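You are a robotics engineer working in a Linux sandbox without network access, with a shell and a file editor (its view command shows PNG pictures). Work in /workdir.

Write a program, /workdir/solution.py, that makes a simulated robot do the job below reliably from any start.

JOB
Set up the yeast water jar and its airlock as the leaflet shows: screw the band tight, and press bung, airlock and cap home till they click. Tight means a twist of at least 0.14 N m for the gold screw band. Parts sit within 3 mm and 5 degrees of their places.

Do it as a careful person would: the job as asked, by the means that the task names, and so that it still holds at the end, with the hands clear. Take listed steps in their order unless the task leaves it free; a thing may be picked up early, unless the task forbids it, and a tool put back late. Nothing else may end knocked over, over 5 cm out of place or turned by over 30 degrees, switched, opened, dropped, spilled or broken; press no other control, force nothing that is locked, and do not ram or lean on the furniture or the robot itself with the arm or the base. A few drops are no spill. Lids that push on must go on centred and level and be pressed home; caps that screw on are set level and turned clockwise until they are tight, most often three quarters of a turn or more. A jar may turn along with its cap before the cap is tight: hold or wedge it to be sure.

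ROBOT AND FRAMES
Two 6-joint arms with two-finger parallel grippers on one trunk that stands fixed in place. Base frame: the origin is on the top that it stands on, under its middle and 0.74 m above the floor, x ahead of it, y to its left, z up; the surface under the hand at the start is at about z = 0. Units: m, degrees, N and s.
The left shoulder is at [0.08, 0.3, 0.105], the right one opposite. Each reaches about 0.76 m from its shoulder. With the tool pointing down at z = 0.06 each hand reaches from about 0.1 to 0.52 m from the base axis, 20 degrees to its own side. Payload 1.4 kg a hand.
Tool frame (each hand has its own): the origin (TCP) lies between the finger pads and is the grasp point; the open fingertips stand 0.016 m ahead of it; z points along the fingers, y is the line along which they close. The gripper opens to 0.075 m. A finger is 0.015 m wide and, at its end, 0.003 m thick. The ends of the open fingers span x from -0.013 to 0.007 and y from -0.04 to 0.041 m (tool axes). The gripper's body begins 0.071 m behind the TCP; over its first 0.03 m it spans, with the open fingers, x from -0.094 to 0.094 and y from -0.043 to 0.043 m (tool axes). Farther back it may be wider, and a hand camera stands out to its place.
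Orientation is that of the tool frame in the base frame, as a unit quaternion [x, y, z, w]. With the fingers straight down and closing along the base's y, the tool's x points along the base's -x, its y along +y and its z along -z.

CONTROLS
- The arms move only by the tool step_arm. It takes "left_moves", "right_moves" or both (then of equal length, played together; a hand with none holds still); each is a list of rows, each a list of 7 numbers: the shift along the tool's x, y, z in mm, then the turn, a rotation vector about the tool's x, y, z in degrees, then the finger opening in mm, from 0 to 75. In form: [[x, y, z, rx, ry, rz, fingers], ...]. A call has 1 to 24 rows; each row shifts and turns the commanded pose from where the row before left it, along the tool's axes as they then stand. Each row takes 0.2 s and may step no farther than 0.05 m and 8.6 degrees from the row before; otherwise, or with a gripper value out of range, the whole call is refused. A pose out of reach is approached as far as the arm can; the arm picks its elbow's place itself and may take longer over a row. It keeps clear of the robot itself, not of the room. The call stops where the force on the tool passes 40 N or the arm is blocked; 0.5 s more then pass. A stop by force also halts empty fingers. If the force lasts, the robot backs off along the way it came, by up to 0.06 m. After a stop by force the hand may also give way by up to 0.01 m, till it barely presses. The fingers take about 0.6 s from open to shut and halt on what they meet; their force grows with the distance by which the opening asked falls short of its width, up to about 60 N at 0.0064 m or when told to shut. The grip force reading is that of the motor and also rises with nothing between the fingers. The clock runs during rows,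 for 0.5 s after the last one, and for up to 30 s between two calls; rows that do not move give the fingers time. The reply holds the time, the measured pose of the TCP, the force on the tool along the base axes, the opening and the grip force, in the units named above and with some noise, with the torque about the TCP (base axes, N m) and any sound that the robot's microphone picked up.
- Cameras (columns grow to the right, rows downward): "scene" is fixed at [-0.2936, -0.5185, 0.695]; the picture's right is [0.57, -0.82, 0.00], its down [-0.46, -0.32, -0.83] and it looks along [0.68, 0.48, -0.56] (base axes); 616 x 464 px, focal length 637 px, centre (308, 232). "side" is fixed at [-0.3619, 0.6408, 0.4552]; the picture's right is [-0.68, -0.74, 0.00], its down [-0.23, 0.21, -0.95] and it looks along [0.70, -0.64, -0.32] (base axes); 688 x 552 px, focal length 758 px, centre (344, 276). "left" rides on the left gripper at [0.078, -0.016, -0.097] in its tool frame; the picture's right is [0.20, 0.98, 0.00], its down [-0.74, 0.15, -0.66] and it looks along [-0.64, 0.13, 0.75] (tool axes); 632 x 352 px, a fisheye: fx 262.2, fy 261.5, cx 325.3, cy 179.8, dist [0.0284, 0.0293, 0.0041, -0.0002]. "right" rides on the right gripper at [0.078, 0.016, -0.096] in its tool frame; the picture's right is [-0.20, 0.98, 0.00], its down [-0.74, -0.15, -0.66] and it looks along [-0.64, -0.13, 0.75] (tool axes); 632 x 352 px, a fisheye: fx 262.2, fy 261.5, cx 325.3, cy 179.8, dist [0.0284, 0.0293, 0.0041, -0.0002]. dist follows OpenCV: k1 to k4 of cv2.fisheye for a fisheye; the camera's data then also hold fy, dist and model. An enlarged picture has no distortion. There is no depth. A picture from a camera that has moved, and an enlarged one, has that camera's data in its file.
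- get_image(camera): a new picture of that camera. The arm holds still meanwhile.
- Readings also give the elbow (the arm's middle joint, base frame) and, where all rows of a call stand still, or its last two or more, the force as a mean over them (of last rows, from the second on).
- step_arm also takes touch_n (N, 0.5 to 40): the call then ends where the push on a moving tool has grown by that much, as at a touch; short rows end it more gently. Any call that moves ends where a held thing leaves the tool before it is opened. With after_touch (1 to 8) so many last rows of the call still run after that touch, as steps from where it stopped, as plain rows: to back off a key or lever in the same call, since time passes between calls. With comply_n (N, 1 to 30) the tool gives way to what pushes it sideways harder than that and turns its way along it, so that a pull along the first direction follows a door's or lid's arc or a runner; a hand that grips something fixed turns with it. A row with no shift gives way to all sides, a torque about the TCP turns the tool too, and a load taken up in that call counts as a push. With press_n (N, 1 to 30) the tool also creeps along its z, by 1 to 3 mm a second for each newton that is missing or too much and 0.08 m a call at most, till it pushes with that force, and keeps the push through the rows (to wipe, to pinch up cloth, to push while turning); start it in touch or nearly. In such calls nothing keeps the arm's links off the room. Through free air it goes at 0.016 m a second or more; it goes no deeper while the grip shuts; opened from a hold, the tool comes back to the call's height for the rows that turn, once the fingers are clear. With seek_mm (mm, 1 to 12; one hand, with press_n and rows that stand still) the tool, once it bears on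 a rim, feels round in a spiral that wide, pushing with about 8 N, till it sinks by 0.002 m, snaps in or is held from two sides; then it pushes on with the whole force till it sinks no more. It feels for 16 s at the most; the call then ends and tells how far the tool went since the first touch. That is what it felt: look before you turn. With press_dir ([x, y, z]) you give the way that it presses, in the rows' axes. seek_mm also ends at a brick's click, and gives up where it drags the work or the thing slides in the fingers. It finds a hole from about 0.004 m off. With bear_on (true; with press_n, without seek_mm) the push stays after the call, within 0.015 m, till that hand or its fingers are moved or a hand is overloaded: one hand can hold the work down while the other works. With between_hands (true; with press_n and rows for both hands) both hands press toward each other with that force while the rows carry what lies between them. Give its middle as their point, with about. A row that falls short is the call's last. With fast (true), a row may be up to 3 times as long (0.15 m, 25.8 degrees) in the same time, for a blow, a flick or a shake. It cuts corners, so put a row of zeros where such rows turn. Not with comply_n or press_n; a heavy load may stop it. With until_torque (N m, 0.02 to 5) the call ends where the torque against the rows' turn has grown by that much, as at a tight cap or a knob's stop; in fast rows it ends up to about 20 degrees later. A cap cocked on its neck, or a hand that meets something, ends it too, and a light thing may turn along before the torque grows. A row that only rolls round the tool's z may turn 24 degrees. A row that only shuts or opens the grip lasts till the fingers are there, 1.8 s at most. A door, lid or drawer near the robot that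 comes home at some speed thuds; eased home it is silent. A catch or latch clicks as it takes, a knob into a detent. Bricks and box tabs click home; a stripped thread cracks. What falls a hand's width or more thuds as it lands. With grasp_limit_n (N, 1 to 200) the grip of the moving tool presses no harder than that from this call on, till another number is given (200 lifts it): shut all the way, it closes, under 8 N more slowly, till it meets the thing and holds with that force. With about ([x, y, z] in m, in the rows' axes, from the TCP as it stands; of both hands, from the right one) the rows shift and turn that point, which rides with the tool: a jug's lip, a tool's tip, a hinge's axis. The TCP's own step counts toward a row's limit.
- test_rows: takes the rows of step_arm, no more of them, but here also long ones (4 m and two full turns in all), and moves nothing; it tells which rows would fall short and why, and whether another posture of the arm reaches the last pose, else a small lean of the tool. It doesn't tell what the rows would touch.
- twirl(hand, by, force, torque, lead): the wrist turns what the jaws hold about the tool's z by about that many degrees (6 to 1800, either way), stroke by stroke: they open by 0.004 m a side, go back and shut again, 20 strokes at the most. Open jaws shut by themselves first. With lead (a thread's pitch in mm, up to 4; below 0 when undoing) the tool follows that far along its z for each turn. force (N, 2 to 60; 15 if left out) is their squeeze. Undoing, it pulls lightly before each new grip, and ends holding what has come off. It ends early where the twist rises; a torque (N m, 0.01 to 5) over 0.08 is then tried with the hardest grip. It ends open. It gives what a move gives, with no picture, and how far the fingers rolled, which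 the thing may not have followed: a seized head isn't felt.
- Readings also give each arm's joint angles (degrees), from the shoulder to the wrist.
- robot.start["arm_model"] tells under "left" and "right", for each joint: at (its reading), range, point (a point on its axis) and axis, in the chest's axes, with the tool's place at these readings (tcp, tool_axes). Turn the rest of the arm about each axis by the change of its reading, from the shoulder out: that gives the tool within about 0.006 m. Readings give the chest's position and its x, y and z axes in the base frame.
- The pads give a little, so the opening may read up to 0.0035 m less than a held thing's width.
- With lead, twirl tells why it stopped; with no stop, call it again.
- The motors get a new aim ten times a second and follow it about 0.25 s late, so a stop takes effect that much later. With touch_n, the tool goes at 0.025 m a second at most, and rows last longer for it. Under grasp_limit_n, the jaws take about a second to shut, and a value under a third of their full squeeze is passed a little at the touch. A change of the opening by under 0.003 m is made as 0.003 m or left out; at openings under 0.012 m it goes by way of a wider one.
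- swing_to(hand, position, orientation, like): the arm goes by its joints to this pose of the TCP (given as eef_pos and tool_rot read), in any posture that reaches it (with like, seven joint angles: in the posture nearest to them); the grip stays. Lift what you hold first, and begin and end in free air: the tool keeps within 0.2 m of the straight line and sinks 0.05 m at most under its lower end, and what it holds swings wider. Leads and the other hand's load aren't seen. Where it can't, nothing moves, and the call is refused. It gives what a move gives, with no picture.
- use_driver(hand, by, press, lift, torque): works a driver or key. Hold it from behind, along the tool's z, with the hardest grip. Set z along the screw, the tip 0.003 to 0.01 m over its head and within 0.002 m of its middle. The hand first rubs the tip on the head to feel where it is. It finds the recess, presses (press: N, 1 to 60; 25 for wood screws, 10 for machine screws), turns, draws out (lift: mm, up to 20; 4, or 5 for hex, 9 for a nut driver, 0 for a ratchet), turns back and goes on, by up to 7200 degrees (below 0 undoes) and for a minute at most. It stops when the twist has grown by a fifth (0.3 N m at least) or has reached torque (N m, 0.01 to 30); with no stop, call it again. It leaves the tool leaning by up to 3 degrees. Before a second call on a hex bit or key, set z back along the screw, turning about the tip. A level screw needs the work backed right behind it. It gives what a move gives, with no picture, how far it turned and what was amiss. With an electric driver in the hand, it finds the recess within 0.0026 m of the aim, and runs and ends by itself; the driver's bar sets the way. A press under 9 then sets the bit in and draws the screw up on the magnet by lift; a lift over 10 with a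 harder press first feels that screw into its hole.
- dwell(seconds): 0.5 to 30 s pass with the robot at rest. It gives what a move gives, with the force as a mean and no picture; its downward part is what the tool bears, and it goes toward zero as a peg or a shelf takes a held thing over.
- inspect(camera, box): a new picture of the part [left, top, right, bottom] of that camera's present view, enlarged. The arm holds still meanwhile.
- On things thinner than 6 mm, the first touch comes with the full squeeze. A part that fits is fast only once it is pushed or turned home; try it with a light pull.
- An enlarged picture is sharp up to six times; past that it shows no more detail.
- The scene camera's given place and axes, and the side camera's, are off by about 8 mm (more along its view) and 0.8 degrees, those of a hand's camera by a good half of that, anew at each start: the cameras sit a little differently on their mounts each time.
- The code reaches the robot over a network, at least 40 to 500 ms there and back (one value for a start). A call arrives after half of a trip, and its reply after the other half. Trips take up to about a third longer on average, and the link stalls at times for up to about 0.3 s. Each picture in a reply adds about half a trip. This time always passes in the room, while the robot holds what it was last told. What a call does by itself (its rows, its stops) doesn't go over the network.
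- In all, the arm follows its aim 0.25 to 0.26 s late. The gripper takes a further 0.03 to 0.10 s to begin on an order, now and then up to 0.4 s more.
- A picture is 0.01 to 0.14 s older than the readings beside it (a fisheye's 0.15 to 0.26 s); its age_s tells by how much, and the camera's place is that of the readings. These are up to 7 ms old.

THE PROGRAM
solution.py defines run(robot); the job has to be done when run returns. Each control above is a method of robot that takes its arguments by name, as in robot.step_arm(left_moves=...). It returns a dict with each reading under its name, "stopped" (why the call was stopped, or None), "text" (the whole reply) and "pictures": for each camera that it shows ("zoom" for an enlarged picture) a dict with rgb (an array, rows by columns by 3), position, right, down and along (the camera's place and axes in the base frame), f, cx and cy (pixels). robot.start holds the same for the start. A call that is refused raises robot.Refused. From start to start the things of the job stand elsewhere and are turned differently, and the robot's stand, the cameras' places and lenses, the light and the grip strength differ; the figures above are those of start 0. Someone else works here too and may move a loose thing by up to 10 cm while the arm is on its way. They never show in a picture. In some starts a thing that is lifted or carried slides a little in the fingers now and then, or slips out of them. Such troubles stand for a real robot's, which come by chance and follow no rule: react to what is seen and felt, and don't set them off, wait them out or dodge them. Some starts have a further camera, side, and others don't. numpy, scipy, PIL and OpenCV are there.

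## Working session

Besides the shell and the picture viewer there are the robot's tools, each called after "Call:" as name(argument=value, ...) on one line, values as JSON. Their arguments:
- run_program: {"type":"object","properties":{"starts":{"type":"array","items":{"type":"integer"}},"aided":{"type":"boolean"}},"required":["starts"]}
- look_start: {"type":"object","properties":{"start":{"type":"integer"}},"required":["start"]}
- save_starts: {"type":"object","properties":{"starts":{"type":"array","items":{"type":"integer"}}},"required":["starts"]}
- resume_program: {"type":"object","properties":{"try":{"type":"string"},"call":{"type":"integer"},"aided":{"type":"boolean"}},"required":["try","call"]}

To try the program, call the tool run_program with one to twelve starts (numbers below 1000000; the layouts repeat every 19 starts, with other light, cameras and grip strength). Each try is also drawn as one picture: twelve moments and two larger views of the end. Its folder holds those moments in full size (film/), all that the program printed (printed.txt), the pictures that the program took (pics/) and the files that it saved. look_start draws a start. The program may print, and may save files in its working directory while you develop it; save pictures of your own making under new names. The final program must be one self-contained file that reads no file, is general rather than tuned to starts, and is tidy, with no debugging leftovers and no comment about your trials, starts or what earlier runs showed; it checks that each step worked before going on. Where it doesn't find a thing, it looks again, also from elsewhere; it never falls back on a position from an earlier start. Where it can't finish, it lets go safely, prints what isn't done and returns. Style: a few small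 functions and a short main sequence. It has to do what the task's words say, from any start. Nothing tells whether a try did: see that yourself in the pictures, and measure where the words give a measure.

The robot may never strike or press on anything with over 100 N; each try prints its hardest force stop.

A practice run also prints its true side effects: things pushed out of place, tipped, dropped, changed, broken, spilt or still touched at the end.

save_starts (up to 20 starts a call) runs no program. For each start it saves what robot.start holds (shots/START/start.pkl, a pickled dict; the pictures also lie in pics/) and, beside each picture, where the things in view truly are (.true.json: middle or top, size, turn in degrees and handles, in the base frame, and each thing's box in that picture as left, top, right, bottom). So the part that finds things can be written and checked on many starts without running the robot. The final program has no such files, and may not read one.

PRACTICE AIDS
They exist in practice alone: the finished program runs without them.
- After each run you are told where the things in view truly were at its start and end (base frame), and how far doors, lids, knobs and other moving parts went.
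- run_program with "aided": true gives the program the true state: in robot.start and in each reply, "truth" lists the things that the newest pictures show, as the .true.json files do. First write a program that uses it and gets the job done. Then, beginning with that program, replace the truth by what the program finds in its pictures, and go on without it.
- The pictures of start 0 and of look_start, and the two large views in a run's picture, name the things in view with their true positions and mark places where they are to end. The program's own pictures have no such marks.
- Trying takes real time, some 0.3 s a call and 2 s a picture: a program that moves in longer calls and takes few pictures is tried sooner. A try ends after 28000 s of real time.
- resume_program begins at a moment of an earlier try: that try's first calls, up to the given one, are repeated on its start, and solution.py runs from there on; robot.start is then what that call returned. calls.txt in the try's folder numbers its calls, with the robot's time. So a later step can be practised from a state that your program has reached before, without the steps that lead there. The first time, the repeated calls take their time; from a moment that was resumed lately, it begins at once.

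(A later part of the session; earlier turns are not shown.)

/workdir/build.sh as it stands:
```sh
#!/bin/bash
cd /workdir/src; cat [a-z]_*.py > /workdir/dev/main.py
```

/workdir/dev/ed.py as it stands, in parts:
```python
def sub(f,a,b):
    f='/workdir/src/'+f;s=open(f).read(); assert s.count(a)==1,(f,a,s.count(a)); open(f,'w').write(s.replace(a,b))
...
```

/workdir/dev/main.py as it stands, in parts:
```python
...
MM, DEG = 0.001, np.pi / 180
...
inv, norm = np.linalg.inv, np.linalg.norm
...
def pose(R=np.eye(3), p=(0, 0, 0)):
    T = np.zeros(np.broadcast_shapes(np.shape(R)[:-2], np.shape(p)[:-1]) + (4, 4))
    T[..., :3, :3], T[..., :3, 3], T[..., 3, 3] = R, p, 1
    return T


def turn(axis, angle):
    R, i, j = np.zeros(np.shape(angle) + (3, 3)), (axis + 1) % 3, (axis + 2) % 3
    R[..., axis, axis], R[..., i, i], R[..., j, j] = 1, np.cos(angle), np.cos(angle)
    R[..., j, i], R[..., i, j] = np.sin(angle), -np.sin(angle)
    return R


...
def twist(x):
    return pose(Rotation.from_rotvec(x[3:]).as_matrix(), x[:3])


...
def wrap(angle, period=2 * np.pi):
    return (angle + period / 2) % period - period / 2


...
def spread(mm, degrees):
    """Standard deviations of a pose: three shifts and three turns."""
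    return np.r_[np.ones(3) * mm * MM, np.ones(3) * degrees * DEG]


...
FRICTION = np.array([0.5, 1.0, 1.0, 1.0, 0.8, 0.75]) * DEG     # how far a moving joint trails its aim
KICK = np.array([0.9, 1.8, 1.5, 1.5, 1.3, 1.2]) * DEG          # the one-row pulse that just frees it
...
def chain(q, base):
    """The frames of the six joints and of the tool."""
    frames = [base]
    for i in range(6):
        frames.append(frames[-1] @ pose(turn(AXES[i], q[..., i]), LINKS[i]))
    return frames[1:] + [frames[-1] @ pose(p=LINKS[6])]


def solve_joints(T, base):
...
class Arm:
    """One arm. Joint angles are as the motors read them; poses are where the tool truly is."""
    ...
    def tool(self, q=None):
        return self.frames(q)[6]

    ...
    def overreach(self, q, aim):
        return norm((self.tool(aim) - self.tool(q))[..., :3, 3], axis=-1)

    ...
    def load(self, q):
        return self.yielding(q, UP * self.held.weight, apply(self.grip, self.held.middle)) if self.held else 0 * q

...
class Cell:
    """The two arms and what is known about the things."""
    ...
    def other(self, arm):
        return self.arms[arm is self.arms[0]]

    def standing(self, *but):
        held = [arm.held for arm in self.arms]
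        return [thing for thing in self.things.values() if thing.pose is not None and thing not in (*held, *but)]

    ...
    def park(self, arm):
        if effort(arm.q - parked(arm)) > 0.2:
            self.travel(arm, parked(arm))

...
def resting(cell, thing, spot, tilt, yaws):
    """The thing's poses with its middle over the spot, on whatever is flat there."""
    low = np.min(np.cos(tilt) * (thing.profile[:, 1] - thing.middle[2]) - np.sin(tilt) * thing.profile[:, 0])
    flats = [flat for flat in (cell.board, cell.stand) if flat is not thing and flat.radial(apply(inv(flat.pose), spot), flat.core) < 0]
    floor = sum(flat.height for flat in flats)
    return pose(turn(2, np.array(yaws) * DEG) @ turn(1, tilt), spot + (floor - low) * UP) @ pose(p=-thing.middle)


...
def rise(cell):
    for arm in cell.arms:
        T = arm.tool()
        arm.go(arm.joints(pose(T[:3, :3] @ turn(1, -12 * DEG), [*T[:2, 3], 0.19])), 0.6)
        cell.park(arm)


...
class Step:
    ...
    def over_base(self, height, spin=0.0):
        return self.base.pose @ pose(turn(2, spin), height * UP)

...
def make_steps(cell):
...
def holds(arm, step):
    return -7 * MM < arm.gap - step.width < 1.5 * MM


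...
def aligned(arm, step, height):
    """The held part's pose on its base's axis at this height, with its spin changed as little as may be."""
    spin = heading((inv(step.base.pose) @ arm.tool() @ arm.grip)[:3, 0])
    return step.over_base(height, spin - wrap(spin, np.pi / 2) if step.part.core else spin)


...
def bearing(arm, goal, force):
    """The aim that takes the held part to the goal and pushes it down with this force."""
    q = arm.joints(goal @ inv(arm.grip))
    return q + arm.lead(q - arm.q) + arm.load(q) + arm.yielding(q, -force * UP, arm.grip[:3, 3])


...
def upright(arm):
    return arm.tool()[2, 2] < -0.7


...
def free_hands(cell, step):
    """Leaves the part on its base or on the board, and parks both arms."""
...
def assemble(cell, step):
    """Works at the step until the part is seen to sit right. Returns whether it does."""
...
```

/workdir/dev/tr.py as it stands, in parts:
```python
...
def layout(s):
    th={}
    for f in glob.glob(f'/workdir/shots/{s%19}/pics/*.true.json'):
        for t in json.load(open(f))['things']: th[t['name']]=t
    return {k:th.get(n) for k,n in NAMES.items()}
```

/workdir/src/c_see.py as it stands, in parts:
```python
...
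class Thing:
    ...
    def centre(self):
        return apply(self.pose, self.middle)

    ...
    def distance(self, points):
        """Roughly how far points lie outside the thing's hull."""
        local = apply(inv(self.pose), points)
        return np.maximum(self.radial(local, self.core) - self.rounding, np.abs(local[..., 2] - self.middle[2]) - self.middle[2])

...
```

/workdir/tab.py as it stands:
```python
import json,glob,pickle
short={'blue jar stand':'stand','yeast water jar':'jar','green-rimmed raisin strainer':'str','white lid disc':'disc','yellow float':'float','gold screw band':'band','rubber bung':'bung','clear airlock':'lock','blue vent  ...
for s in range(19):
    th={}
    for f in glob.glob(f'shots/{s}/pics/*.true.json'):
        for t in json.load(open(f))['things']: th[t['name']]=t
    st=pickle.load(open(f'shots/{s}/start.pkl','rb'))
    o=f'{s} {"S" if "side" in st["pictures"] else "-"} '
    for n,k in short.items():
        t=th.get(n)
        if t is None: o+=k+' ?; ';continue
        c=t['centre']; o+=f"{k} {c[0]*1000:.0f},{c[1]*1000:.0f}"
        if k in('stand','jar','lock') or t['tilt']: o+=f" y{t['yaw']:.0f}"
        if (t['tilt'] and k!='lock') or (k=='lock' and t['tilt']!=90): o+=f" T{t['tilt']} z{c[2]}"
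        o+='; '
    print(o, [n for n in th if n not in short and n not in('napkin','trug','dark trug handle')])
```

```bash
cd /workdir; cat src/g_place* src/h_main*; cat dev/wrapper.py; cat dev/rec.py
```

```text
# ---------------------------------------------------------------- putting on

PITCH, TWIST_STEP = 4 * MM, 4 * DEG
TIGHT = 0.25        # N m above the running twist; 0.14 is asked


def watch(cell, arm, step):
    """Brings the other arm's camera to where it sees the joint from the side."""
    watcher, point = cell.other(arm), step.over_base(step.entry)[:3, 3]
    own = heading((arm.tool() @ arm.eye())[:3, 3] - point)
    for farthest, highest in [(0.3, 35), (0.42, 55)]:
        q, eyes = cell.viewpoints(watcher, point, (0.17, farthest), (8, highest), 60000)
        cost = 3 * np.abs(np.cos(heading(eyes - point) - own)) + norm(eyes - point, axis=1) / 0.15 + 0.3 * strain(q)
        with suppress(Blocked):
            return cell.travel_to_any(watcher, q[np.argsort(cost)])
    raise Blocked(f'the {watcher.side} camera cannot get a view of the {step.base.name}')


def gauge(cell, arm, step):
    """Both cameras' views of the joint, each set right by the things that stand there."""
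    below, above = min(step.entry, 75 * MM), min(step.part.height, 60 * MM)
    point, size = step.over_base(step.entry + (above - below) / 2)[:3, 3], 0.13 if below > 30 * MM else 0.1
    stack, hidden, views = cell.stack[-4 if cell.float in cell.stack else -3:], [*cell.stack, step.part], []
    for looker in (arm, cell.other(arm)):
        view = looker.look(point, size)
        shifts = sideways(view, point, 7 * MM, 0.4 * MM)
        shift = shifts[sum(edge_votes(view, thing, shifts, 2, hidden, cell.hands())[0] for thing in stack).argmax()]
        view.pose = shifted(view.pose, -shift)
        share = fit([view], stack, {view: spread(1.5, 0.3)}, hidden, cell.hands(), (6, 4, 3, 2))
        note(' gauge', looker.side, -shift / MM, share)
        views.append(view)
    return views, stack


def refine(cell, step, views, stack):
    """Fits the part, the views and those things under it that have play all together."""
    free = {step.part: spread(3, 3), **{view: spread(1, 0.2) for view in views}}
    free.update({thing: spread([0.2, 0.2, 0.01], [0.01, 0.01, 0.2]) for thing in stack if thing is cell.float or cell.bung not in cell.stack})
    shares = fit(views, [step.part, *stack], free, cell.stack, cell.hands(), (3, 2, 2))
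    note(' refine', shares, 'on base', untwist(inv(step.base.pose) @ step.part.pose) / spread(1, 1))
    SHOW(views, [step.part, *stack], cell)
    if max(share / thing.least for share, thing in zip(shares[1:], stack)) < 1.1:
        raise Trouble(f'the {step.base.name} is not where it was')
    if shares[0] < 0.9 * step.part.least:
        raise Trouble(f'the {step.part.name} is not seen over the {step.base.name}')
    return shares[0]


def measure(cell, arm, step, rough):
    """Finds where the held part is over its base; rough allows for its having slid in the fingers."""
    part = step.part
    part.pose, part.squash[1] = arm.tool() @ arm.grip, min(1, (arm.gap + 1.5 * MM) / step.width)
    views, stack = gauge(cell, arm, step)
    tool, near = views[0].pose @ inv(arm.eye()), np.arange(-1.5, 1.6, 0.5)
    share = locate(views, part, [part.pose], grid(near, near, near) * MM, 2, spread(3, 3), cell.stack, cell.hands())
    if rough or share < 0.85 * step.share:
        pivot, far, first = tool @ pose(p=step.pad), np.arange(-9, 9.1, 0.6), (share, part.pose)
        poses = pivot @ pose(turn(1, np.arange(-12, 13, 3) * DEG)) @ inv(pivot) @ tool @ arm.grip
        share = locate(views, part, poses, grid(far, near[1::2], far) * MM @ tool[:3, :3].T, 2, spread(3, 3), cell.stack, cell.hands(), 3)
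        note(' rough', first[0], share)
        share, part.pose = max(first, (share, part.pose), key=lambda entry: entry[0])
    refine(cell, step, views, stack)
    note(' measure', untwist(inv(arm.tool() @ arm.grip) @ part.pose) / spread(1, 1), arm.gap / MM)
    arm.grip, step.share = inv(arm.tool()) @ part.pose, share


def aligned(arm, step, height):
    """The held part's pose on its base's axis at this height, with its spin changed as little as may be."""
    spin = heading((inv(step.base.pose) @ arm.tool() @ arm.grip)[:3, 0])
    return step.over_base(height, spin - wrap(spin, np.pi / 2) if step.part.core else spin)


def foot_height(arm, step):
    return (inv(step.base.pose) @ arm.tool() @ arm.grip)[2, 3]


def centre(cell, arm, step, height, above=0):
    """Moves and measures by turns until the part needs hardly any more."""
    for count in range(4):
        if arm.settle(aligned(arm, step, height), arm.grip, 0.4 * MM, above) < 0.8 * MM or count == 3:
            return
        measure(cell, arm, step, False)


def bearing(arm, goal, force):
    """The aim that takes the held part to the goal and pushes it down with this force."""
    q = arm.joints(goal @ inv(arm.grip))
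    return q + arm.lead(q - arm.q) + arm.load(q) + arm.yielding(q, -force * UP, arm.grip[:3, 3])


def bear(arm, step, height, force):
    arm.play(arm.glide(arm.aim, bearing(arm, aligned(arm, step, height), force), 0.15))
    now = inv(aligned(arm, step, 0)) @ arm.tool() @ arm.grip
    note('bear', force, height / MM, untwist(now) / spread(1, 1), arm.force, arm.gap / MM, arm.overreach(arm.q, arm.aim) / MM, arm.snapped)


def enter(cell, arm, step):
    """Lowers the part into its base; where it bears on the rim, lifts it and aims anew."""
    for _ in range(3):
        measure(cell, arm, step, True)
        centre(cell, arm, step, step.entry, above=9 * MM)
        arm.sink(step.over_base(step.entry - 3 * MM), arm.grip)
        note('dip', (inv(step.base.pose) @ arm.tool() @ arm.grip)[:3, 3] / MM, step.entry / MM, arm.force)
        for force in (0, 2):
            bear(arm, step, step.release, force)
            if foot_height(arm, step) < step.entry - 3.5 * MM:
                break
        measure(cell, arm, step, False)
        if step.entered():
            return
        arm.go(arm.joints(shifted(arm.tool(), 12 * MM * UP)), 0.3)
    raise Trouble(f'the {step.part.name} does not go into the {step.base.name}')


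def put_on(cell, arm, step):
    carry(cell, arm, step, step.over_base(step.release, step.spins), step.entry - step.release + 15 * MM, step.push)
    step.brought = True
    watch(cell, arm, step)
    enter(cell, arm, step)
    if step.part is cell.float:
        centre(cell, arm, step, step.release)


def upright(arm):
    return arm.tool()[2, 2] < -0.7


def press(arm, step):
    """Pushes harder and harder, as far as the arm can in this posture. Returns whether the part is home."""
    bear(arm, step, step.seat, 2)
    arm.jaws(0, 40)
    most = 0.135 if upright(arm) else 0.1
    for force in np.arange(3.5, 31, 1.5):
        aim = bearing(arm, aligned(arm, step, step.seat), force)
        if arm.snapped or room(aim) < 0 or arm.overreach(arm.q, aim) > most or arm.send([(arm.aim + aim) / 2, aim]):
            break
        note('press', force, untwist(inv(aligned(arm, step, 0)) @ arm.tool() @ arm.grip) / spread(1, 1), arm.force, arm.gap / MM, arm.overreach(arm.q, arm.aim) / MM, arm.snapped)
    return arm.snapped or force > 26


def arc(cell, arm, step, way):
    """The held part's spins, in small turns one way round from here, as far as the arm can follow."""
    now = inv(step.base.pose) @ arm.tool() @ arm.grip
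    spins = heading(now[:3, 0]) + way * TWIST_STEP * np.arange(50)
    q = arm.joints(step.over_base(now[2, 3], spins) @ inv(arm.grip))
    able = (room(q) > 4 * DEG) & (cell.clearance(arm, q, 75 * MM, cell.stack) > 5 * MM)
    able[:able[:6].argmax()] = True
    return spins[:max(np.argmin([*able, False]), 2)]


def screw(cell, arm, step):
    """Turns the held part clockwise, stroke by stroke. Returns whether the twist rose well above the running twist."""
    twists, start = [], foot_height(arm, step)
    height = lambda: max(start - len(twists) * TWIST_STEP * PITCH / (2 * np.pi), step.seat)
    cell.park(cell.other(arm))
    while len(twists) < 300:
        for spin in arc(cell, arm, step, -1)[1:]:
            arm.play([bearing(arm, step.over_base(height(), spin), 3)])
            twists.append(arm.torque[2])
            if twists[-1] > np.clip(np.median(twists), 0.05, 0.2) + TIGHT:
                note('twists', len(twists), (np.array(twists) * 100).astype(int), foot_height(arm, step) / MM)
                return True
        arm.relax()
        arm.jaws(75 * MM)
        back = step.over_base(height(), arc(cell, arm, step, 1))
        note('stroke', len(twists), len(back), foot_height(arm, step) / MM, height() / MM)
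        q = arm.joints(back @ inv(arm.grip))
        arm.play(q + arm.lead(3 * np.gradient(q, axis=0)))
        arm.relax()
        arm.settle(back[-1], arm.grip, 0.9 * MM)
        arm.jaws(0, step.squeeze)
    return False


def check(cell, arm, step):
    """Measures how the part sits on its base. Returns the share of its outline that is seen."""
    part = step.part
    seat = part.pose = step.over_base(step.seat, heading((inv(step.base.pose) @ part.pose)[:3, 0]))
    views, stack = gauge(cell, arm, step)
    shifts = grid(*[np.arange(-3, 3.1, 0.75)] * 2, np.arange(-3, 14, 0.5)) * MM
    locate(views, part, [seat], shifts, 2, spread(2, 2), cell.stack, cell.hands())
    share = refine(cell, step, views, stack)
    note('check', part.name, np.array(step.misplacement()) / [MM, MM, DEG], step.fast, step.done())
    return share


def SHOW(*a):
    pass


# ---------------------------------------------------------------- the job

def work(cell, step):
    """Brings the part to its seat and fastens it; one that has entered already is only fastened."""
    again = step.entered() and (step.push or step.screwed)
    hold = step.from_above() if again else step
    arm = take_again(cell, hold) if again else pick(cell, step)
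    arm.snapped = False
    if not again:
        put_on(cell, arm, step)
    if step.push:
        step.fast, step.clicked = press(arm, hold), arm.snapped
    if step.screwed and upright(arm):
        step.fast = screw(cell, arm, hold)
    let_go(arm, hold)
    if again or step.screwed:
        watch(cell, arm, step)
    check(cell, arm, step)


def free_hands(cell, step):
    """Leaves the part on its base or on the board, and parks both arms."""
    for arm in cell.arms:
        if arm.held:
            arm.relax()
            arm.jaws(0, step.squeeze)
            step.part.pose = arm.tool() @ arm.grip
            if not holds(arm, step):
                arm.held = None
            elif not step.entered():
                lift(arm)
                cell.park(cell.other(arm))
                set_aside(cell, arm, step)
                step.brought = False
        if arm.at_part:
            let_go(arm, step)
    for arm in cell.arms:
        with suppress(Blocked):
            cell.park(arm)


def look_on_base(cell, step):
    """Whether the part is seen on its base."""
    was, point = step.part.pose, step.over_base(step.entry)[:3, 3]
    step.part.pose = step.over_base(step.seat, 0)
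    with suppress(Trouble):
        arm = min(cell.arms, key=lambda arm: norm(arm.base[:3, 3] - point))
        aim_camera(cell, arm, point, 0, (15, 45))
        watch(cell, arm, step)
        if check(cell, arm, step) > 1.25 * step.part.least:
            return True
    step.part.pose = was
    return False


def recover(cell, step):
    """Frees the hands and finds out where things are now."""
    at_stack, thorough = step.brought, step.troubles > 1
    free_hands(cell, step)
    if at_stack or thorough:
        find_stack(cell)
    if thorough:
        for thing in cell.loose():
            if thing is not step.part:
                with suppress(Trouble):
                    find(cell, thing)
    if not (step.brought and look_on_base(cell, step)):
        step.brought = False
        find(cell, step.part)


def assemble(cell, step):
    """Works at the step until the part is seen to sit right. Returns whether it does."""
    troubled = step.part.pose is None
    for _ in range(8):
        try:
            if troubled:
                recover(cell, step)
            troubled = cell.searching = False
            if not step.done():
                work(cell, step)
            if step.done():
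                return True
        except cell.troubles as trouble:
            print(f'{step.part.name}: {trouble}')
            note('TROUBLE', step.part.name, trouble)
            step.troubles, troubled = step.troubles + 1, True
    return False


def run(robot):
    cell = Cell(robot)
    steps = make_steps(cell)
    step, undone = steps[0], [step.part.name for step in steps]
    try:
        rise(cell)
        survey(cell)
        for step in steps:
            if not assemble(cell, step):
                break
            if step.in_place():
                undone.remove(step.part.name)
            step.part.pose = step.seated()
            cell.stack.append(step.part)
    except cell.troubles as trouble:
        print(trouble)
    with suppress(*cell.troubles):
        free_hands(cell, step)
    print('Not done: ' + ', '.join(undone) if undone else 'Done.')
import sys;sys.path.insert(0,'/workdir/dev')
import importlib,time,shutil,os,traceback
import main
from main import *
from rec import *
import rec
LOG=open('log.txt','w')
def note(*a):
    print(*[np.round(x, 2) if isinstance(x, (float, np.ndarray)) else x for x in a],file=LOG,flush=True)
    if a[0]=='TROUBLE': print(''.join(traceback.format_tb(a[2].__traceback__)[-4:]),file=LOG,flush=True)
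main.note=rec.print=note
_assemble=main.assemble
def assemble(cell,step):
    checkpoint(cell,step.part.name)
    return _assemble(cell,step)
main.assemble=assemble
def run(robot):
    robot=Counting(robot);t=time.process_time();shutil.copy('/workdir/dev/main.py','main_used.py')
    if robot.start['time_s']>1:
        cell,k=restore(robot)
        main.Cell=lambda r:cell;main.rise=main.survey=lambda c:0
        _ms=main.make_steps;main.make_steps=lambda c:_ms(c)[len(c.stack)-1:]
    else:
        _survey=main.survey
        def survey(cell): _survey(cell);dump(robot,cell)
        main.survey=survey
    try: main.run(robot)
    finally: dump_sent();note('cpu',round(time.process_time()-t),'t',robot.last['time_s'])
"""development: records every picture"""
import pickle,main,numpy as np
np.set_printoptions(linewidth=200,suppress=True,precision=2)
REC=[];TAG=['']
_look=main.Arm.look
def look(self,*a):
    v=_look(self,*a)
    p=dict(rgb=v.rgb,f=v.f[0],fy=v.f[1],cx=v.centre[0],cy=v.centre[1])
    if v.fisheye: p.update(model='fisheye',dist=np.array(v.fisheye[:4][::-1]))
    REC.append(dict(tag=TAG[0],side=self.side,pic=p,q=v.q,slack=v.slack,gap=v.gap,pose=v.pose.copy(),errors=self.errors.copy(),t=self.reply['time_s']));v.n=len(REC)-1
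    return v
main.Arm.look=look
def dump(robot,cell,**k): pickle.dump(dict(start=robot.start,rec=REC,errors=[a.errors for a in cell.arms],poses={n:t.pose for n,t in cell.things.items()},**k),open('rec.pkl','wb'))
def load(d):
    D=pickle.load(open(d+'/rec.pkl','rb'))
    class R: start=D['start'];Refused=KeyError
    cell=main.Cell(R)
    for a,e in zip(cell.arms,D['errors']): a.errors=e
    for n,T in D['poses'].items(): cell.things[n].pose=T
    V=[]
    for r in D['rec']:
        a=cell.arms[r['side']=='right'];a.q,a.slack,a.gap=r['q'],r['slack'],r['gap']
        v=main.View(r['pic'],a.tool()@a.eye(),a);v.tag=r['tag'];v.r=r;V.append(v)
    return cell,V,D
def draw(v,things,others=(),hands=(),scale=1,spacing=6):
    import cv2
    im=cv2.resize(v.rgb,None,fx=scale,fy=scale,interpolation=cv2.INTER_CUBIC).copy()
    for t in things:
        P,_=main.visible_outline(v,t,[*things,*others],hands,spacing)
        for p in (v.project(main.apply(t.pose,P))*scale).astype(int): im[p[1],p[0]]=(0,255,255)
    return im
import os
SHOWN=[0]
def SHOW(views,things,cell):
    from mont import mont
    mont([draw(v,[t for t in things if t.pose is not None],cell.stack,cell.hands()) for v in views],'show%02d.jpg'%SHOWN[0],cols=len(views),w=632,h=632);print('  -> show%02d'%SHOWN[0]);SHOWN[0]+=1
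main.SHOW=SHOW
class Counting:
    """counts the calls, for checkpoints"""
    def __init__(s,r): s.r=r;s.start=r.start;s.n=0;s.Refused=r.Refused;s.last=r.start
    def __getattr__(s,k):
        def f(**a):
            s.n+=1;o=getattr(s.r,k)(**a)
            if 'left_eef_pos' in o: s.last=o
            return o
        return f
def checkpoint(cell,name,**k):
    rb=cell.arms[0].robot;cell.arms[0].relax()
    keep=[(a.robot,a.reply) for a in cell.arms]
    for a in cell.arms: a.robot=None;a.reply={'time_s':a.reply['time_s']}
    os.makedirs('/workdir/cp',exist_ok=True)
    d=dict(cell.__dict__,views=[],troubles=None)
    pickle.dump((d,k,rb.n),open('/workdir/cp/%s_%.2f.pkl'%(os.getcwd().split('start')[-1],rb.last['time_s']),'wb'))
    for a,(r,p) in zip(cell.arms,keep): a.robot,a.reply=r,p
    print('CHECKPOINT',name,'call',rb.n,'t',rb.last['time_s'])
def restore(rb):
    import glob
    fs=glob.glob('/workdir/cp/%s_*.pkl'%os.getcwd().split('start')[-1].split('_')[0]);t=rb.start['time_s']
    f=min(fs,key=lambda f:abs(float(f.split('_')[-1][:-4])-t));print('restore',f,t)
    d,k,rb.n=pickle.load(open(f,'rb'));cell=main.Cell.__new__(main.Cell);cell.__dict__.update(d)
    for a in cell.arms: a.robot=rb;a.read(rb.start)
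    cell.troubles=(main.Trouble,ValueError,rb.Refused)
    return cell,k
SENT=[]
_send=main.Arm.send
def send(self,aims,**k):
    q0,a0=self.q.copy(),self.aim.copy();r=_send(self,aims,**k)
    SENT.append(dict(side=self.side,q0=q0,a0=a0,aims=np.array(aims),q=self.q.copy(),load=self.load(self.q),held=self.held and self.held.name,by=[sys._getframe(i).f_code.co_name for i in (1,2,3)],stop=r,force=self.force,text=self.reply['text']))
    return r
import sys,atexit
main.Arm.send=send
def dump_sent(): pickle.dump(SENT,open('sent.pkl','wb'))
```

```bash
cd /workdir; cat dev/fake.py; cat dev/t5.py; cat dev/t6.py; cat dev/ed.py; python3 tab.py; ls dev runs | head -100
```

```text
"""an ideal robot without pictures, to shake out plain bugs"""
import pickle,numpy as np,main
from main import *
class Fake:
    class Refused(Exception): pass
    def __init__(s,n):
        s.start=pickle.load(open(f'/workdir/shots/{n%19}/start.pkl','rb'));s.r=dict(s.start);s.a={k:Arm(s,k) for k in ('left','right')};s.T={k:chain(a.q,a.base)[6] for k,a in s.a.items()};s.t=0
    def rep(s):
        for k,a in s.a.items():
            q=solve_joints(s.T[k],a.base);s.r[k+'_joint angles']=np.insert(q*a.mirror/DEG+[0,0,0,0,90,0],2,0);s.r[k+'_eef_pos']=s.T[k][:3,3]
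        return dict(s.r,stopped=None,text='',time_s=s.t)
    def step_arm(s,left_moves=(),right_moves=(),**k):
        for sd,m in (('left',left_moves),('right',right_moves)):
            for r in m:
                assert norm(r[:3])<=50 and norm(r[3:6])<=8.6,r
                s.T[sd]=s.T[sd]@twist(np.array(r[:6])*spread(1,1));s.t+=.2;s.r[sd+'_finger_gap']=r[6]/1e3
        s.t+=.7;return s.rep()
    def swing_to(s,**k): return s.rep()
from t4 import *
main.locate=lambda *a,**k:1
main.measure=main.centre=main.dip=lambda *a,**k:1
def check(cell,arm,step): step.part.pose=step.over_base(step.seat);return 1
main.check=check
def press(arm,step):
    o=arm.overreach(arm.q,bearing(arm,step,aligned(arm,step,step.seat),21));print('ov%d'%(o*1e3),end='|');return o<(.135 if arm.tool()[2,2]<-.7 else .1)
main.press=press
main.sideways=lambda *a:0
Arm.look=lambda *a:None
Arm.settle=lambda s,goal,frame,*a,**k:s.go(s.joints(goal@inv(frame)))
_j=Arm.jaws
W=[0]
def jaws(s,o,f=0): _j(s,o or W[0],f)
Arm.jaws=jaws
main.FRICTION*=0
def note(*a):
    if a[0]=='plan' and (a[1] in('airlock','cap') or a[2]>8): print(a[1][:3],'%.0f'%a[2],*([a[3][0]+'%d'%round(a[5]),'o%d h%d a%d'%(a[4],a[6],a[7])*(a[1]=='airlock')] if len(a)>3 else []),end='|')
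main.note=note
def screw(cell,arm,step): cell.park(cell.other(arm));return True
main.screw=screw
main.find=main.find_stack=lambda *a:0
for n in map(int,sys.argv[1:]) if sys.argv[1:] else range(19):
    cell=Cell(Fake(n));L=tr.layout(n);rise(cell);t=time.time();truth(cell,L,L);print(n,end=': ');cell.troubles=(Trouble,)
    for step in make_steps(cell):
        W[0]=step.width;step.part.weight=0
        if not assemble(cell,step): print('FAIL',step.part.name)
        step.part.pose=step.over_base(step.seat);cell.stack.append(step.part)
    free_hands(cell,None)
    print(round(time.time()-t),int(cell.arms[0].robot.t),flush=True)
from vf import *
import rec,time
from mont import mont
cell=cp(137,4);thing=cell.bung;ims=[]
for n in (997,1027,1057,1080,1109,1139,1161,1192):
    v=view(cell,f'/workdir/runs/027_start137/pics/{n}_zoom','l');spot=np.array([.398,.086,0]);thing.pose=None
    reach = 12 * MM + thing.height / 6;t=time.time()
    shifts, fits = grid(*[np.arange(-reach, reach, reach / 14)] * 2, [0]), []
    poses, freedom, odds=resting_poses(cell, thing, spot)[1]
    share = locate([v], thing, poses, shifts, 5, freedom, cell.hiding(thing), tries=min(len(poses), 5));print(n,round(share,2),thing.centre()*1e3,thing.pose[:3,2].round(2),round(time.time()-t,1))
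    ims.append(rec.draw(v,[thing]))
mont(ims,'/tmp/m.png',cols=4,w=350,h=350)
def sub(f,a,b):
    f='/workdir/src/'+f;s=open(f).read(); assert s.count(a)==1,(f,a,s.count(a)); open(f,'w').write(s.replace(a,b))
def between(f,a,b,new):
    f='/workdir/src/'+f;s=open(f).read(); i=s.index(a); j=s.index(b,i) if b else len(s); open(f,'w').write(s[:i]+new+s[j:])
0 S stand 335,37 y177; jar 444,188 y178; str 225,233; disc 310,330; float 250,-186; band 385,278; bung 212,76; lock 344,-156 y12; cap 344,-229; rest 410,-95; board 370,70; leaf 645,-170;  []
1 S stand 357,101 y108; jar 490,179 y-169; str 225,218; disc 321,251; float 175,42 y-90 T90 z0.012; band 505,300; bung 229,-94; lock 440,-38 y-11; cap 367,-177; rest 410,-95; board 370,70; leaf 650,-155;  []
2 S stand 437,35 y19; jar 467,388 y8; str 302,61; disc 310,330; float 247,-244; band 505,256; bung 285,-46; lock 502,-164 y-75; cap 374,-171; rest 410,-95; board 370,70; leaf 645,-170;  []
3 S stand 300,20 y-90; jar 419,350 y46; str 151,224; disc 260,280; float 158,-29; band 424,53; bung 155,70; lock 451,-173 y-15; cap 316,-306; rest 360,-145; board 320,20; leaf 595,-220;  []
4 S stand 329,2 y-70; jar 324,197 y-163; str 163,202; disc 260,280; float 229,-289; band 382,336; bung 223,-211; lock 411,-268 y69; cap 336,-283; rest 360,-145; board 320,20; leaf 595,-220;  []
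5 S stand 356,41 y162; jar 495,88 y129; str 218,209; disc 310,330; float 171,25 y88 T90 z0.012; band 492,322; bung 284,172; lock 348,-127 y-99; cap 425,-228; rest 410,-95; board 370,70; leaf 648,-171;  []
6 S stand 418,78 y-121; jar 490,239 y24; str 234,172; disc 310,330; float 225,-39; band 445,389; bung 277,0; lock 411,-196 y-15; cap 464,-254; rest 410,-95; board 370,70; leaf 648,-190;  []
7 S stand 364,12 y-177; jar 502,127 y-21; str 252,116; disc 310,230; float 273,-288; band 388,269; bung 218,-321; lock 504,-125 y103; cap 458,-275; rest 410,-195; board 370,-30; leaf 646,-256;  []
8 S stand 382,215 y94; jar 435,346 y74; str 221,157; disc 328,373; float 228,-67; band 424,477; bung 291,-16; lock 463,103 y82; cap 439,-147; rest 410,5; board 370,170; leaf 645,-70;  []
9 S stand 300,120 y-90; jar 421,103 y110; str 165,178; disc 260,380; float 250,-209; band 454,292; bung 192,87; lock 326,-240 y-142; cap 448,-147; rest 360,-45; board 320,120; leaf 595,-120;  []
10 S stand 435,81 y38; jar 435,381 y-116; str 237,194; disc 310,330; float 275,134; band 503,260; bung 248,-174; lock 504,-99 y-45; cap 430,-189; rest 410,-95; board 370,70; leaf 645,-170;  []
11 S stand 376,-76 y0; jar 397,283 y120; str 255,-189; disc 310,230; float 232,-123; band 515,-8; bung 218,-73; lock 461,-306 y37; cap 429,-384; rest 410,-195; board 370,-30; leaf 645,-270;  []
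12 S stand 390,19 y-135; jar 382,254 y-156; str 166,199; disc 260,280; float 184,8; band 358,340; bung 159,-170; lock 441,-221 y-18; cap 306,-283; rest 360,-145; board 320,20; leaf 595,-220;  []
13 S stand 337,36 y88; jar 506,339 y-14; str 257,265; disc 310,330; float 210,-211; band 373,157; bung 277,134; lock 494,7 y-77; cap 370,-240; rest 410,-95; board 370,70; leaf 645,-170;  []
14 S stand 377,-63 y-93; jar 446,82 y-84; str 209,165; disc 310,230; float 261,-310; band 389,311; bung 260,-142; lock 447,-256 y-173; cap 447,-310; rest 410,-195; board 370,-30; leaf 645,-270;  []
15 S stand 342,13 y-166; jar 477,94 y5; str 229,199; disc 328,168; float 202,-15; band 480,324; bung 272,-103; lock 506,-106 y53; cap 401,-350; rest 410,-145; board 370,20; leaf 645,-220;  ['picket fence', 'slotted drying block']
16 S stand 460,67 y-89; jar 401,254 y83; str 280,144; disc 310,330; float 176,-15 y-90 T89 z0.012; band 365,434; bung 216,167; lock 411,-280 y-83; cap 366,-189; rest 410,-95; board 370,70; leaf 645,-170;  []
17 S stand 350,170 y-90; jar 471,470 y-135; str 232,233; disc 327,375; float 224,-85; band 477,191; bung 250,-5; lock 377,69 y10 T44 z0.041; cap 469,-139; rest 410,5; board 370,170; leaf 645,-70;  []
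18 S stand 284,14 y-135; jar 433,50 y-109; str 162,205; disc 260,280; float 129,14 y95 T89 z0.012; band 383,282; bung 221,-114; lock 435,-280 y-117; cap 301,-244; rest 360,-145; board 320,20; leaf 595,-220;  ['small tower storey']
dev:
__pycache__
c1.py
c2.py
c3.py
c4.py
c5.py
c6.py
cal22.pkl
cal3.pkl
cal41.pkl
col1.py
cpl.py
dims.py
ed.py
exp_work.py
f1.py
fake.py
g1.py
hov.py
j1.py
j2.py
k1.py
kin0.py
kin1.py
lg.sh
lint.py
main.py
main_027.py
mont.py
nud.py
o1.py
o2.py
o3.py
o4.py
o5.py
o6.py
o7.py
plot.py
rec.py
refine.py
s1.py
s2.py
shapes0.py
sl.py
src_026
t1.py
t2.py
t3.py
t4.py
t5.py
t6.py
tr.py
v1.py
v2.py
v3.py
v4.py
v5.py
v6.py
vf.py
vis0.py
wrapper.py

runs:
002_start1
003_start0
004_start0
005_start0
006_start22
006_start3
006_start41
007_start3
008_start3
009_start3
010_start20
010_start33
010_start36
010_start37
010_start42
010_start49
010_start53
010_start65
011_start37
011_start38
012_start37
012_start55
012_start57
013_start57
014_start57
015_start57
016_start57
017_start57
018_start57
019_start57
020_start57
021_start57
022_start57
023_start57
024_start100
024_start101
```

```bash
cd /workdir; cat dev/t4.py dev/tr.py; cat shots/18/pics/000_scene.true.json | head -c 2500
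```

```text
import sys,time;sys.path.insert(0,'/workdir/dev');sys.path.insert(0,'/workdir')
import main
from main import *
from fake import *
import tr
def truth(cell,L,names):
    for n in names:
        t=L[n];th=cell.things[n];R=turn(2,t['yaw']*DEG+(np.pi/2 if n=='board' else 0))@turn(1,-t['tilt']*DEG)
        th.pose=pose(R,np.array(t['centre'])-R@th.middle)
def note(*a):
    if a[0]=='plan': print('%s %.1f%s %d %d|'%(a[1][:4],a[2],a[3][0],a[4]-0,a[5]+.5*np.sign(a[5])),end=' ')
main.note=note
if __name__=='__main__':
  for n in range(19):
    cell=Cell(Fake(n));L=tr.layout(n);rise(cell);t=time.time();truth(cell,L,L);cell.surveyed=True;print(n,end=': ')
    for step in make_steps(cell):
        try: plan_grasp(cell,step)
        except Trouble as e: print('FAIL',step.part.name,end='| ')
        step.part.pose=step.over_base(step.seat)
    print(round(time.time()-t,1))
import json,glob,numpy as np
NAMES=dict(stand='blue jar stand',jar='yeast water jar',strainer='green-rimmed raisin strainer',disc='white lid disc',band='gold screw band',bung='rubber bung',airlock='clear airlock',float='yellow float',cap='blue vent cap',rest='airlock rest',board='airlock board')
def layout(s):
    th={}
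    for f in glob.glob(f'/workdir/shots/{s%19}/pics/*.true.json'):
        for t in json.load(open(f))['things']: th[t['name']]=t
    return {k:th.get(n) for k,n in NAMES.items()}
{"time_s": 0.0, "things": [{"name": "blue jar stand", "centre": [0.284, 0.014, 0.032], "size": [0.13, 0.13, 0.04], "yaw": -135.0, "tilt": 0, "foot_top_z": [0.012, 0.052], "box": [233, 208, 322, 292]}, {"name": "yeast water jar", "centre": [0.433, 0.05, 0.075], "size": [0.058, 0.058, 0.126], "yaw": -109.0, "tilt": 0, "foot_top_z": [0.012, 0.138], "box": [165, 169, 216, 240]}, {"name": "green-rimmed raisin strainer", "centre": [0.162, 0.205, 0.027], "size": [0.046, 0.046, 0.029], "yaw": 35.0, "tilt": 0, "foot_top_z": [0.012, 0.041], "box": [250, 358, 281, 393]}, {"name": "white lid disc", "centre": [0.26, 0.28, 0.022], "size": [0.046, 0.046, 0.02], "yaw": -90.0, "tilt": 0, "foot_top_z": [0.012, 0.032], "box": [162, 368, 195, 399]}, {"name": "yellow float", "centre": [0.129, 0.014, 0.012], "size": [0.024, 0.024, 0.035], "yaw": 95.0, "tilt": 89, "foot_top_z": [-0.003, 0.027], "box": [343, 290, 370, 313]}, {"name": "gold screw band", "centre": [0.383, 0.282, 0.022], "size": [0.057, 0.057, 0.02], "yaw": -90.0, "tilt": 0, "foot_top_z": [0.012, 0.033], "box": [95, 320, 137, 360]}, {"name": "rubber bung", "centre": [0.221, -0.114, 0.024], "size": [0.028, 0.028, 0.023], "yaw": 2.0, "tilt": 0, "foot_top_z": [0.012, 0.035], "box": [343, 210, 360, 228]}, {"name": "clear airlock", "centre": [0.435, -0.28, 0.031], "size": [0.038, 0.038, 0.075], "yaw": -117.0, "tilt": 90, "foot_top_z": [0.012, 0.05], "box": [284, 105, 322, 133]}, {"name": "blue vent cap", "centre": [0.301, -0.244, 0.018], "size": [0.045, 0.045, 0.012], "yaw": -23.0, "tilt": 0, "foot_top_z": [0.012, 0.024], "box": [340, 150, 365, 171]}, {"name":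 "airlock rest", "centre": [0.36, -0.145, 0.023], "size": [0.07, 0.07, 0.022], "yaw": -90.0, "tilt": 0, "foot_top_z": [0.012, 0.034], "box": [269, 154, 322, 200]}, {"name": "airlock leaflet", "centre": [0.595, -0.22, 0.133], "size": [0.42, 0.193, 0.265], "yaw": -90.0, "tilt": 0, "foot_top_z": [0.0, 0.265], "box": [95, 0, 321, 189]}, {"name": "airlock board", "centre": [0.32, 0.02, 0.006], "size": [0.84, 0.34, 0.012], "yaw": -90.0, "tilt": 0, "foot_top_z": [0.0, 0.012], "box": [0, 84, 456, 464]}, {"name": "napkin", "centre": [0.498, -0.616, 0.026], "corners": [[0.417, -0.685, 0.035], [0.559, -0.712, 0.004], [0.64, -0.55, 0.003], [0.429, -0.533, 0.011]], "top_z": 0.079, "own_corners": [[0.425, -0.544, 0.001], [0.481, -0.668, 0.001], [0.45, -0.709, 0.01], [0.64, -0.55, 0.003]], "lies_open": 0.23, "box": [322, 2, 413, 65]}, {"name": "dark trug handle", "centre": [0.375,
```

```bash
cd /workdir; cat > dev/fake.py <<'EOF'
"""a robot without pictures, with crude joint friction, to shake out plain bugs"""
import pickle,numpy as np,main
from main import *
FR=FRICTION.copy()*0.9
class Fake:
    class Refused(Exception): pass
    def __init__(s,n):
        s.start=pickle.load(open(f'/workdir/shots/{n%19}/start.pkl','rb'));s.r=dict(s.start);s.a={k:Arm(s,k) for k in ('left','right')};s.T={k:chain(a.q,a.base)[6] for k,a in s.a.items()};s.t=0
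        s.q={k:a.q.copy() for k,a in s.a.items()};s.calls=0
    def rep(s):
        s.calls+=1
        for k,a in s.a.items():
            q=s.q[k];s.r[k+'_joint angles']=np.insert(q*a.mirror/DEG+[0,0,0,0,90,0],2,0);s.r[k+'_eef_pos']=chain(q,a.base)[6][:3,3]
        return dict(s.r,stopped=None,text='',time_s=s.t)
    def follow(s,sd,short=False):
        aim=solve_joints(s.T[sd],s.a[sd].base);f=KICK if short else FR
        s.q[sd]=np.clip(s.q[sd],aim-f,aim+f)
    def step_arm(s,left_moves=(),right_moves=(),**k):
        for sd,m in (('left',left_moves),('right',right_moves)):
            assert len(m)<=24
            for i,r in enumerate(m):
                assert norm(r[:3])<=50 and norm(r[3:6])<=8.6 and 0<=r[6]<=75,r
                s.T[sd]=s.T[sd]@twist(np.array(r[:6])*spread(1,1));s.t+=.2;s.r[sd+'_finger_gap']=r[6]/1e3
                s.follow(sd,i<len(m)-1)
        s.t+=.7;return s.rep()
    def swing_to(s,hand,position,orientation,like):
        s.T[hand]=pose(Rotation.from_quat(orientation).as_matrix(),position);s.follow(hand);s.t+=1;return s.rep()
EOF
cat > dev/t5.py <<'EOF'
from t4 import *
def truth(cell,L,names):
    for n in names:
        t=L[n];th=cell.things[n];yaw=t['yaw']*DEG+(np.pi/2 if n=='board' else 0)
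        if n=='float' and t['tilt']>45: yaw=wrap(yaw+np.pi/2,np.pi)
        R=turn(2,yaw)@turn(1,-t['tilt']*DEG)
        th.pose=pose(R,np.array(t['centre'])-R@th.middle)
main.locate=lambda *a,**k:1
def measure(cell,arm,step,rough): step.part.pose=arm.tool()@arm.grip
main.measure=measure
def check(cell,arm,step): step.part.pose=step.over_base(step.seat);return 1
main.check=check
def press(arm,step):
    o=arm.overreach(arm.q,bearing(arm,aligned(arm,step,step.seat),21));print('ov%d'%(o*1e3),end='|');return o<(.135 if upright(arm) else .1)
main.press=press
_bear=main.bear
main.bear=lambda arm,step,h,f:_bear(arm,step,h,0)
main.sideways=lambda *a:0
Arm.look=lambda *a:None
_j=Arm.jaws
W=[0]
def jaws(s,o,f=0): _j(s,o or W[0],f)
Arm.jaws=jaws
def note(*a):
    if a[0]=='plan' and (a[1] in('airlock','cap') or a[2]>8): print(a[1][:3],'%.0f'%a[2],*([a[3][0]+'%d'%round(a[5]),'o%d h%d a%d'%(a[4],a[6],a[7])*(a[1]=='airlock')] if len(a)>3 else []),end='|')
main.note=note
def screw(cell,arm,step): cell.park(cell.other(arm));return True
main.screw=screw
main.find=main.find_stack=lambda *a:0
main.look_on_base=lambda *a:False
def trial(n,change=None,only=None):
    cell=Cell(Fake(n));L=tr.layout(n);rise(cell);t=time.time();truth(cell,L,L);print(n,end=': ');cell.troubles=(Trouble,)
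    if change: change(cell)
    ok=True
    for step in make_steps(cell):
        W[0]=step.width;step.part.weight=0
        if only in (None,step.part.name) and not assemble(cell,step): print('FAIL',step.part.name);ok=False
        step.part.pose=step.over_base(step.seat);cell.stack.append(step.part)
    free_hands(cell,step)
    print(' ',round(time.time()-t),int(cell.arms[0].robot.t),flush=True);return ok
if __name__=='__main__':
    for n in map(int,sys.argv[1:]) if sys.argv[1:] else range(19): trial(n)
EOF
cd dev; python3 - <<'EOF'
from ed import *
sub('f_pick.py',"return -7 * MM < arm.gap - step.width","return -8 * MM < arm.gap - step.width")
EOF
cd ..; ./build.sh; cd dev; export OMP_NUM_THREADS=1 OPENBLAS_NUM_THREADS=1; (timeout 550 python3 t5.py 0 1 2 3 4 5 6 7 8 9 > /tmp/a.txt 2>&1 &) ; timeout 550 python3 t5.py 18 17 16 15 14 13 12 11 10 > /tmp/b.txt 2>&1; sleep 5; cat /tmp/a.txt /tmp/b.txt
```

```text
0: ov68|air 7 l70 o54 h52 a0|ov146|air 3 l40 o54 h67 a0|ov104|cap 4 l40 |ov101|  14 419
1: ov66|air 12 l-55 o44 h65 a-2|ov102|air 3 l40 o54 h67 a0|ov102|cap 4 l35 |ov85|  21 430
2: ov92|air 7 r70 o54 h52 a0|ov163|air 3 l40 o54 h67 a0|ov111|cap 5 l40 |ov111|  12 409
3: ov67|air 7 r-55 o54 h52 a0|ov108|air 3 l40 o54 h67 a0|ov103|cap 4 r35 |ov87|  16 418
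4: ov72|air 7 r75 o54 h52 a0|ov147|air 3 l40 o54 h67 a0|ov107|cap 4 r40 |ov102|  15 412
5: ov70|air 14 r90 o44 h38 a-2|air 7 r75 o54 h52 a0|air 7 r90 o46 h52 a0|air 7 r75 o54 h52 a0|ov155|air 3 l40 o54 h67 a0|ov102|cap 4 r40 |ov109|  23 440
6: ov74|air 7 l-50 o54 h52 a0|ov111|air 3 l40 o54 h67 a0|ov106|cap inf|cap 4 l40 |cap 4 r0 |cap 4 l40 |ov106|  15 457
7: ov91|air 7 r75 o54 h52 a0|ov151|air 3 l40 o54 h67 a0|ov106|cap 4 r40 |ov108|  14 409
8: ov64|air 7 l80 o54 h52 a0|ov146|air 3 l40 o54 h67 a0|ov99|cap 4 l40 |ov97|  14 452
9: ov59|air 7 r80 o54 h52 a0|ov160|air 3 l40 o54 h67 a0|ov95|cap 4 l35 |ov79|  16 431
18: ov68|air 7 r80 o54 h52 a0|ov154|air 3 l40 o54 h67 a0|ov102|flo inf|flo inf|flo inf|flo inf|flo inf|flo inf|flo inf|flo 25 l110 |cap 4 l40 |ov99|  39 444
17: ov62|air 5 l35 o54 h52 a0|ov86|cap 4 l40 |ov95|  15 411
16: ov94|air 6 r60 o54 h52 a0|ov159|air 3 l40 o54 h67 a0|ov112|cap 4 l40 |ov111|  12 423
15: ov72|air 7 r-55 o54 h52 a0|ov113|air 3 l40 o54 h67 a0|ov103|cap 4 r40 |ov105|  17 410
14: ov70|air 14 r90 o44 h38 a2|air 7 l75 o54 h52 a0|air 6 r100 o54 h52 a0|air 7 l75 o54 h52 a0|ov155|air 3 r40 o54 h67 a0|ov103|cap 4 r40 |ov103|  22 458
13: ov69|air 7 l-55 o54 h52 a0|ov103|air 3 l40 o54 h67 a0|ov105|cap 4 r40 |ov106|  15 419
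12: ov89|air 7 r-60 o54 h52 a0|ov117|air 3 l40 o54 h67 a0|ov108|cap 4 r40 |ov109|  14 408
11: ov69|air 7 r-55 o54 h52 a0|ov106|air 3 r40 o54 h67 a0|ov105|cap 4 r40 |ov102|  15 415
10: ov89|air 8 r80 o54 h52 a0|ov178|air 3 l40 o54 h67 a0|ov108|cap 4 l40 |ov108|  12 406
```

```bash
cd /workdir/dev; cat > t7.py <<'EOF'
from t5 import *
rg=np.random.default_rng(int(sys.argv[1]))
for k in range(int(sys.argv[2])):
    n=rg.integers(19);name=rg.choice(['strainer','disc','bung','airlock','float','bung','strainer'])
    def change(cell):
        th=cell.things[name]
        while True:
            spot=th.centre()*[1,1,0]+np.r_[rg.uniform(-.06,.06,2),0]
            if min(t.distance(spot[None]+.02*UP)[0] for t in cell.standing(cell.board,th))>.04: break
        yaw=rg.uniform(0,360);th.pose=resting(cell,th,spot,th.leans[0],[yaw])[0];print(name,(spot[:2]*1e3).astype(int),int(yaw),end=' ')
    trial(n,change,name)
EOF
export OMP_NUM_THREADS=1 OPENBLAS_NUM_THREADS=1; (timeout 560 python3 t7.py 1 14 > /tmp/a.txt 2>&1 &) ; timeout 560 python3 t7.py 2 14 > /tmp/b.txt 2>&1; sleep 5; cat /tmp/a.txt /tmp/b.txt | cut -c1-330
```

```text
8: airlock [517  60] 341 air inf|air 7 l80 o54 h52 a0|air 6 l120 o54 h52 a0|air 7 l80 o54 h52 a0|ov144|air 3 l40 o54 h67 a0|ov99|  9 127
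4: bung [ 213 -171] 147 bun 10 r40 |ov113|  3 69
12: airlock [ 445 -241] 283 air 7 r70 o54 h52 a0|ov157|air 3 l40 o54 h67 a0|ov108|  4 90
2: bung [279 -89] 145 bun 9 r35 |bung: the bung cannot be set there as it is held
bun 8 l30 |ov92|  3 106
17: disc [298 405] 100   1 59
9: airlock [ 383 -184] 260 air 8 r85 o54 h52 a0|ov156|air 3 l40 o54 h67 a0|ov95|  4 94
5: airlock [ 321 -167] 349 air 7 r80 o54 h52 a0|ov163|air 3 l40 o54 h67 a0|ov102|  4 90
8: airlock [496 116] 330 air inf|air 7 l80 o54 h52 a0|air 6 l110 o54 h52 a0|air 7 l80 o54 h52 a0|ov145|air 3 l40 o54 h67 a0|ov99|  8 129
8: strainer [224 152] 22 str inf|str inf|str inf|str inf|str inf|str inf|str inf|str inf|str inf|str 10 l35 |str 10 l35 |  17 110
8: float [199 -26] 183   4 73
12: airlock [ 471 -263] 295 air 9 r90 o54 h52 a0|ov147|air 3 l40 o54 h67 a0|ov108|  6 91
1: float [209   4] 288   3 68
6: disc [259 372] 310   2 61
15: strainer [225 171] 2 str inf|  5 89
15: disc [303 205] 33   2 57
6: float [252 -76] 19   3 59
10: disc [328 337] 54   2 60
14: airlock [ 497 -259] 249 air 6 r55 o54 h52 a0|ov143|air 3 r40 o54 h67 a0|ov103|  3 88
13: strainer [209 229] 318 str inf|strainer: the right arm has no free way
str inf|strainer: the right arm has no free way
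str inf|strainer: the right arm has no free way
str inf|str 9 r-40 |strainer: the right arm has no free way
str inf|str 8 r35 |strainer: the right arm has no free way
str inf|str 10 r50 |  52 109
9: float [ 291 -191] 146   2 67
11: airlock [ 472 -262] 157 air 7 r-55 o54 h52 a0|ov105|air 3 r40 o54 h67 a0|ov102|  4 95
9: strainer [178 217] 179 str inf|str inf|str inf|str inf|str inf|str inf|str inf|str inf|str inf|str inf|str inf|str inf|str inf|str inf|str 10 r40 |str 10 r40 |  28 108
1: float [155  44] 77   3 72
4: strainer [107 226] 164 str inf|str inf|str inf|str inf|str inf|str inf|str inf|str inf|str inf|str inf|str inf|str inf|str inf|str inf|str 10 r40 |str inf|str inf|str 9 l40 |str inf|str 12 l40 |str inf|str 10 l40 |str inf|str 9 l40 |str inf|str inf|str inf|str inf|str 11 l40 |str 11 l40 |str inf|str 10 r40 |str inf|str inf|st
str inf|str inf|str inf|str inf|str inf|str inf|str inf|str inf|str inf|str inf|str inf|str inf|str inf|str inf|str 11 r40 |str inf|str 10 l40 |str inf|str 14 l40 |str inf|str 11 l40 |str inf|str 10 l40 |str inf|str inf|str inf|str inf|str 12 l40 |str 12 l40 |str inf|str 12 r40 |str inf|str inf|str inf|str inf|str 9 l40 |str inf
str inf|str inf|str inf|str inf|str inf|str inf|str inf|str inf|str inf|str inf|str inf|str inf|str inf|str inf|str 11 r40 |str inf|str inf|str 11 l40 |str inf|str 14 l40 |str inf|str 11 l40 |str inf|str 10 l40 |str inf|str inf|str inf|str inf|str 12 l40 |str 14 l40 |str inf|str 12 r40 |str inf|str inf|str inf|str inf|str inf|st
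str inf|str inf|str inf|str inf|str inf|str inf|str 9 l25 |str inf|str inf|str inf|str inf|str inf|str inf|str inf|str inf|str 16 r40 |str inf|str 12 l40 |str inf|str 16 l40 |str inf|str 15 l35 |str 11 l40 |str inf|str inf|str inf|str inf|str 14 l40 |str 17 l40 |str inf|str 13 r40 |str inf|str inf|str inf|str inf|str 8 l35 |str 
str inf|str inf|str 9 l25 |str inf|str 9 r30 |str inf|str inf|str inf|str inf|str inf|str inf|str inf|str inf|str inf|str inf|str inf|str 18 r40 |str inf|str 11 l35 |str inf|str 15 l40 |str inf|str 16 l40 |str 14 l40 |str inf|str inf|str inf|str 17 l40 |str 15 l40 |str inf|str 17 r40 |str inf|str inf|str inf|str inf|str 10 l40 |
str inf|str inf|str inf|str inf|str inf|str inf|str inf|str inf|str inf|str inf|str inf|str inf|str inf|str inf|str 23 r40 |str inf|str 15 l40 |str inf|str 17 l40 |str inf|str 21 l40 |str 11 l40 |str inf|str inf|str inf|str inf|str 18 l40 |str 20 l40 |str inf|str 17 r40 |str inf|str inf|str inf|str inf|str 11 l35 |str inf|str 41
str inf|str 9 l25 |str inf|str 9 r30 |str inf|str inf|str 9 l30 |str inf|str inf|str 12 r40 |str inf|str inf|str inf|str inf|str inf|str inf|str inf|str inf|str 19 r40 |str inf|str 13 l35 |str inf|str 19 l40 |str inf|str 15 l35 |str inf|str 11 l40 |str inf|str inf|str inf|str inf|str 22 l40 |str 21 l40 |str inf|str 21 r40 |str i
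str inf|str 9 l35 |str inf|str inf|str inf|str inf|str inf|str inf|str inf|str inf|str inf|str inf|str inf|str inf|str inf|str 23 r40 |str inf|str 11 l40 |str inf|str 31 l40 |str inf|str 16 l35 |str inf|str 10 l40 |str inf|str inf|str inf|str inf|str 26 l40 |str 13 l40 |str inf|str inf|str 24 r40 |str inf|str inf|str inf|str inf
FAIL strainer
  377 9
5: strainer [181 169] 65 str 9 l40 |  3 62
14: float [ 214 -367] 299 flo 16 r90 |flo inf|flo inf|flo inf|flo inf|flo inf|flo inf|  21 100
7: strainer [246 114] 223 str 9 l40 |  2 65
11: airlock [ 513 -275] 206 air 6 r-55 o54 h52 a0|ov103|air 3 r40 o54 h67 a0|ov102|  4 97
```

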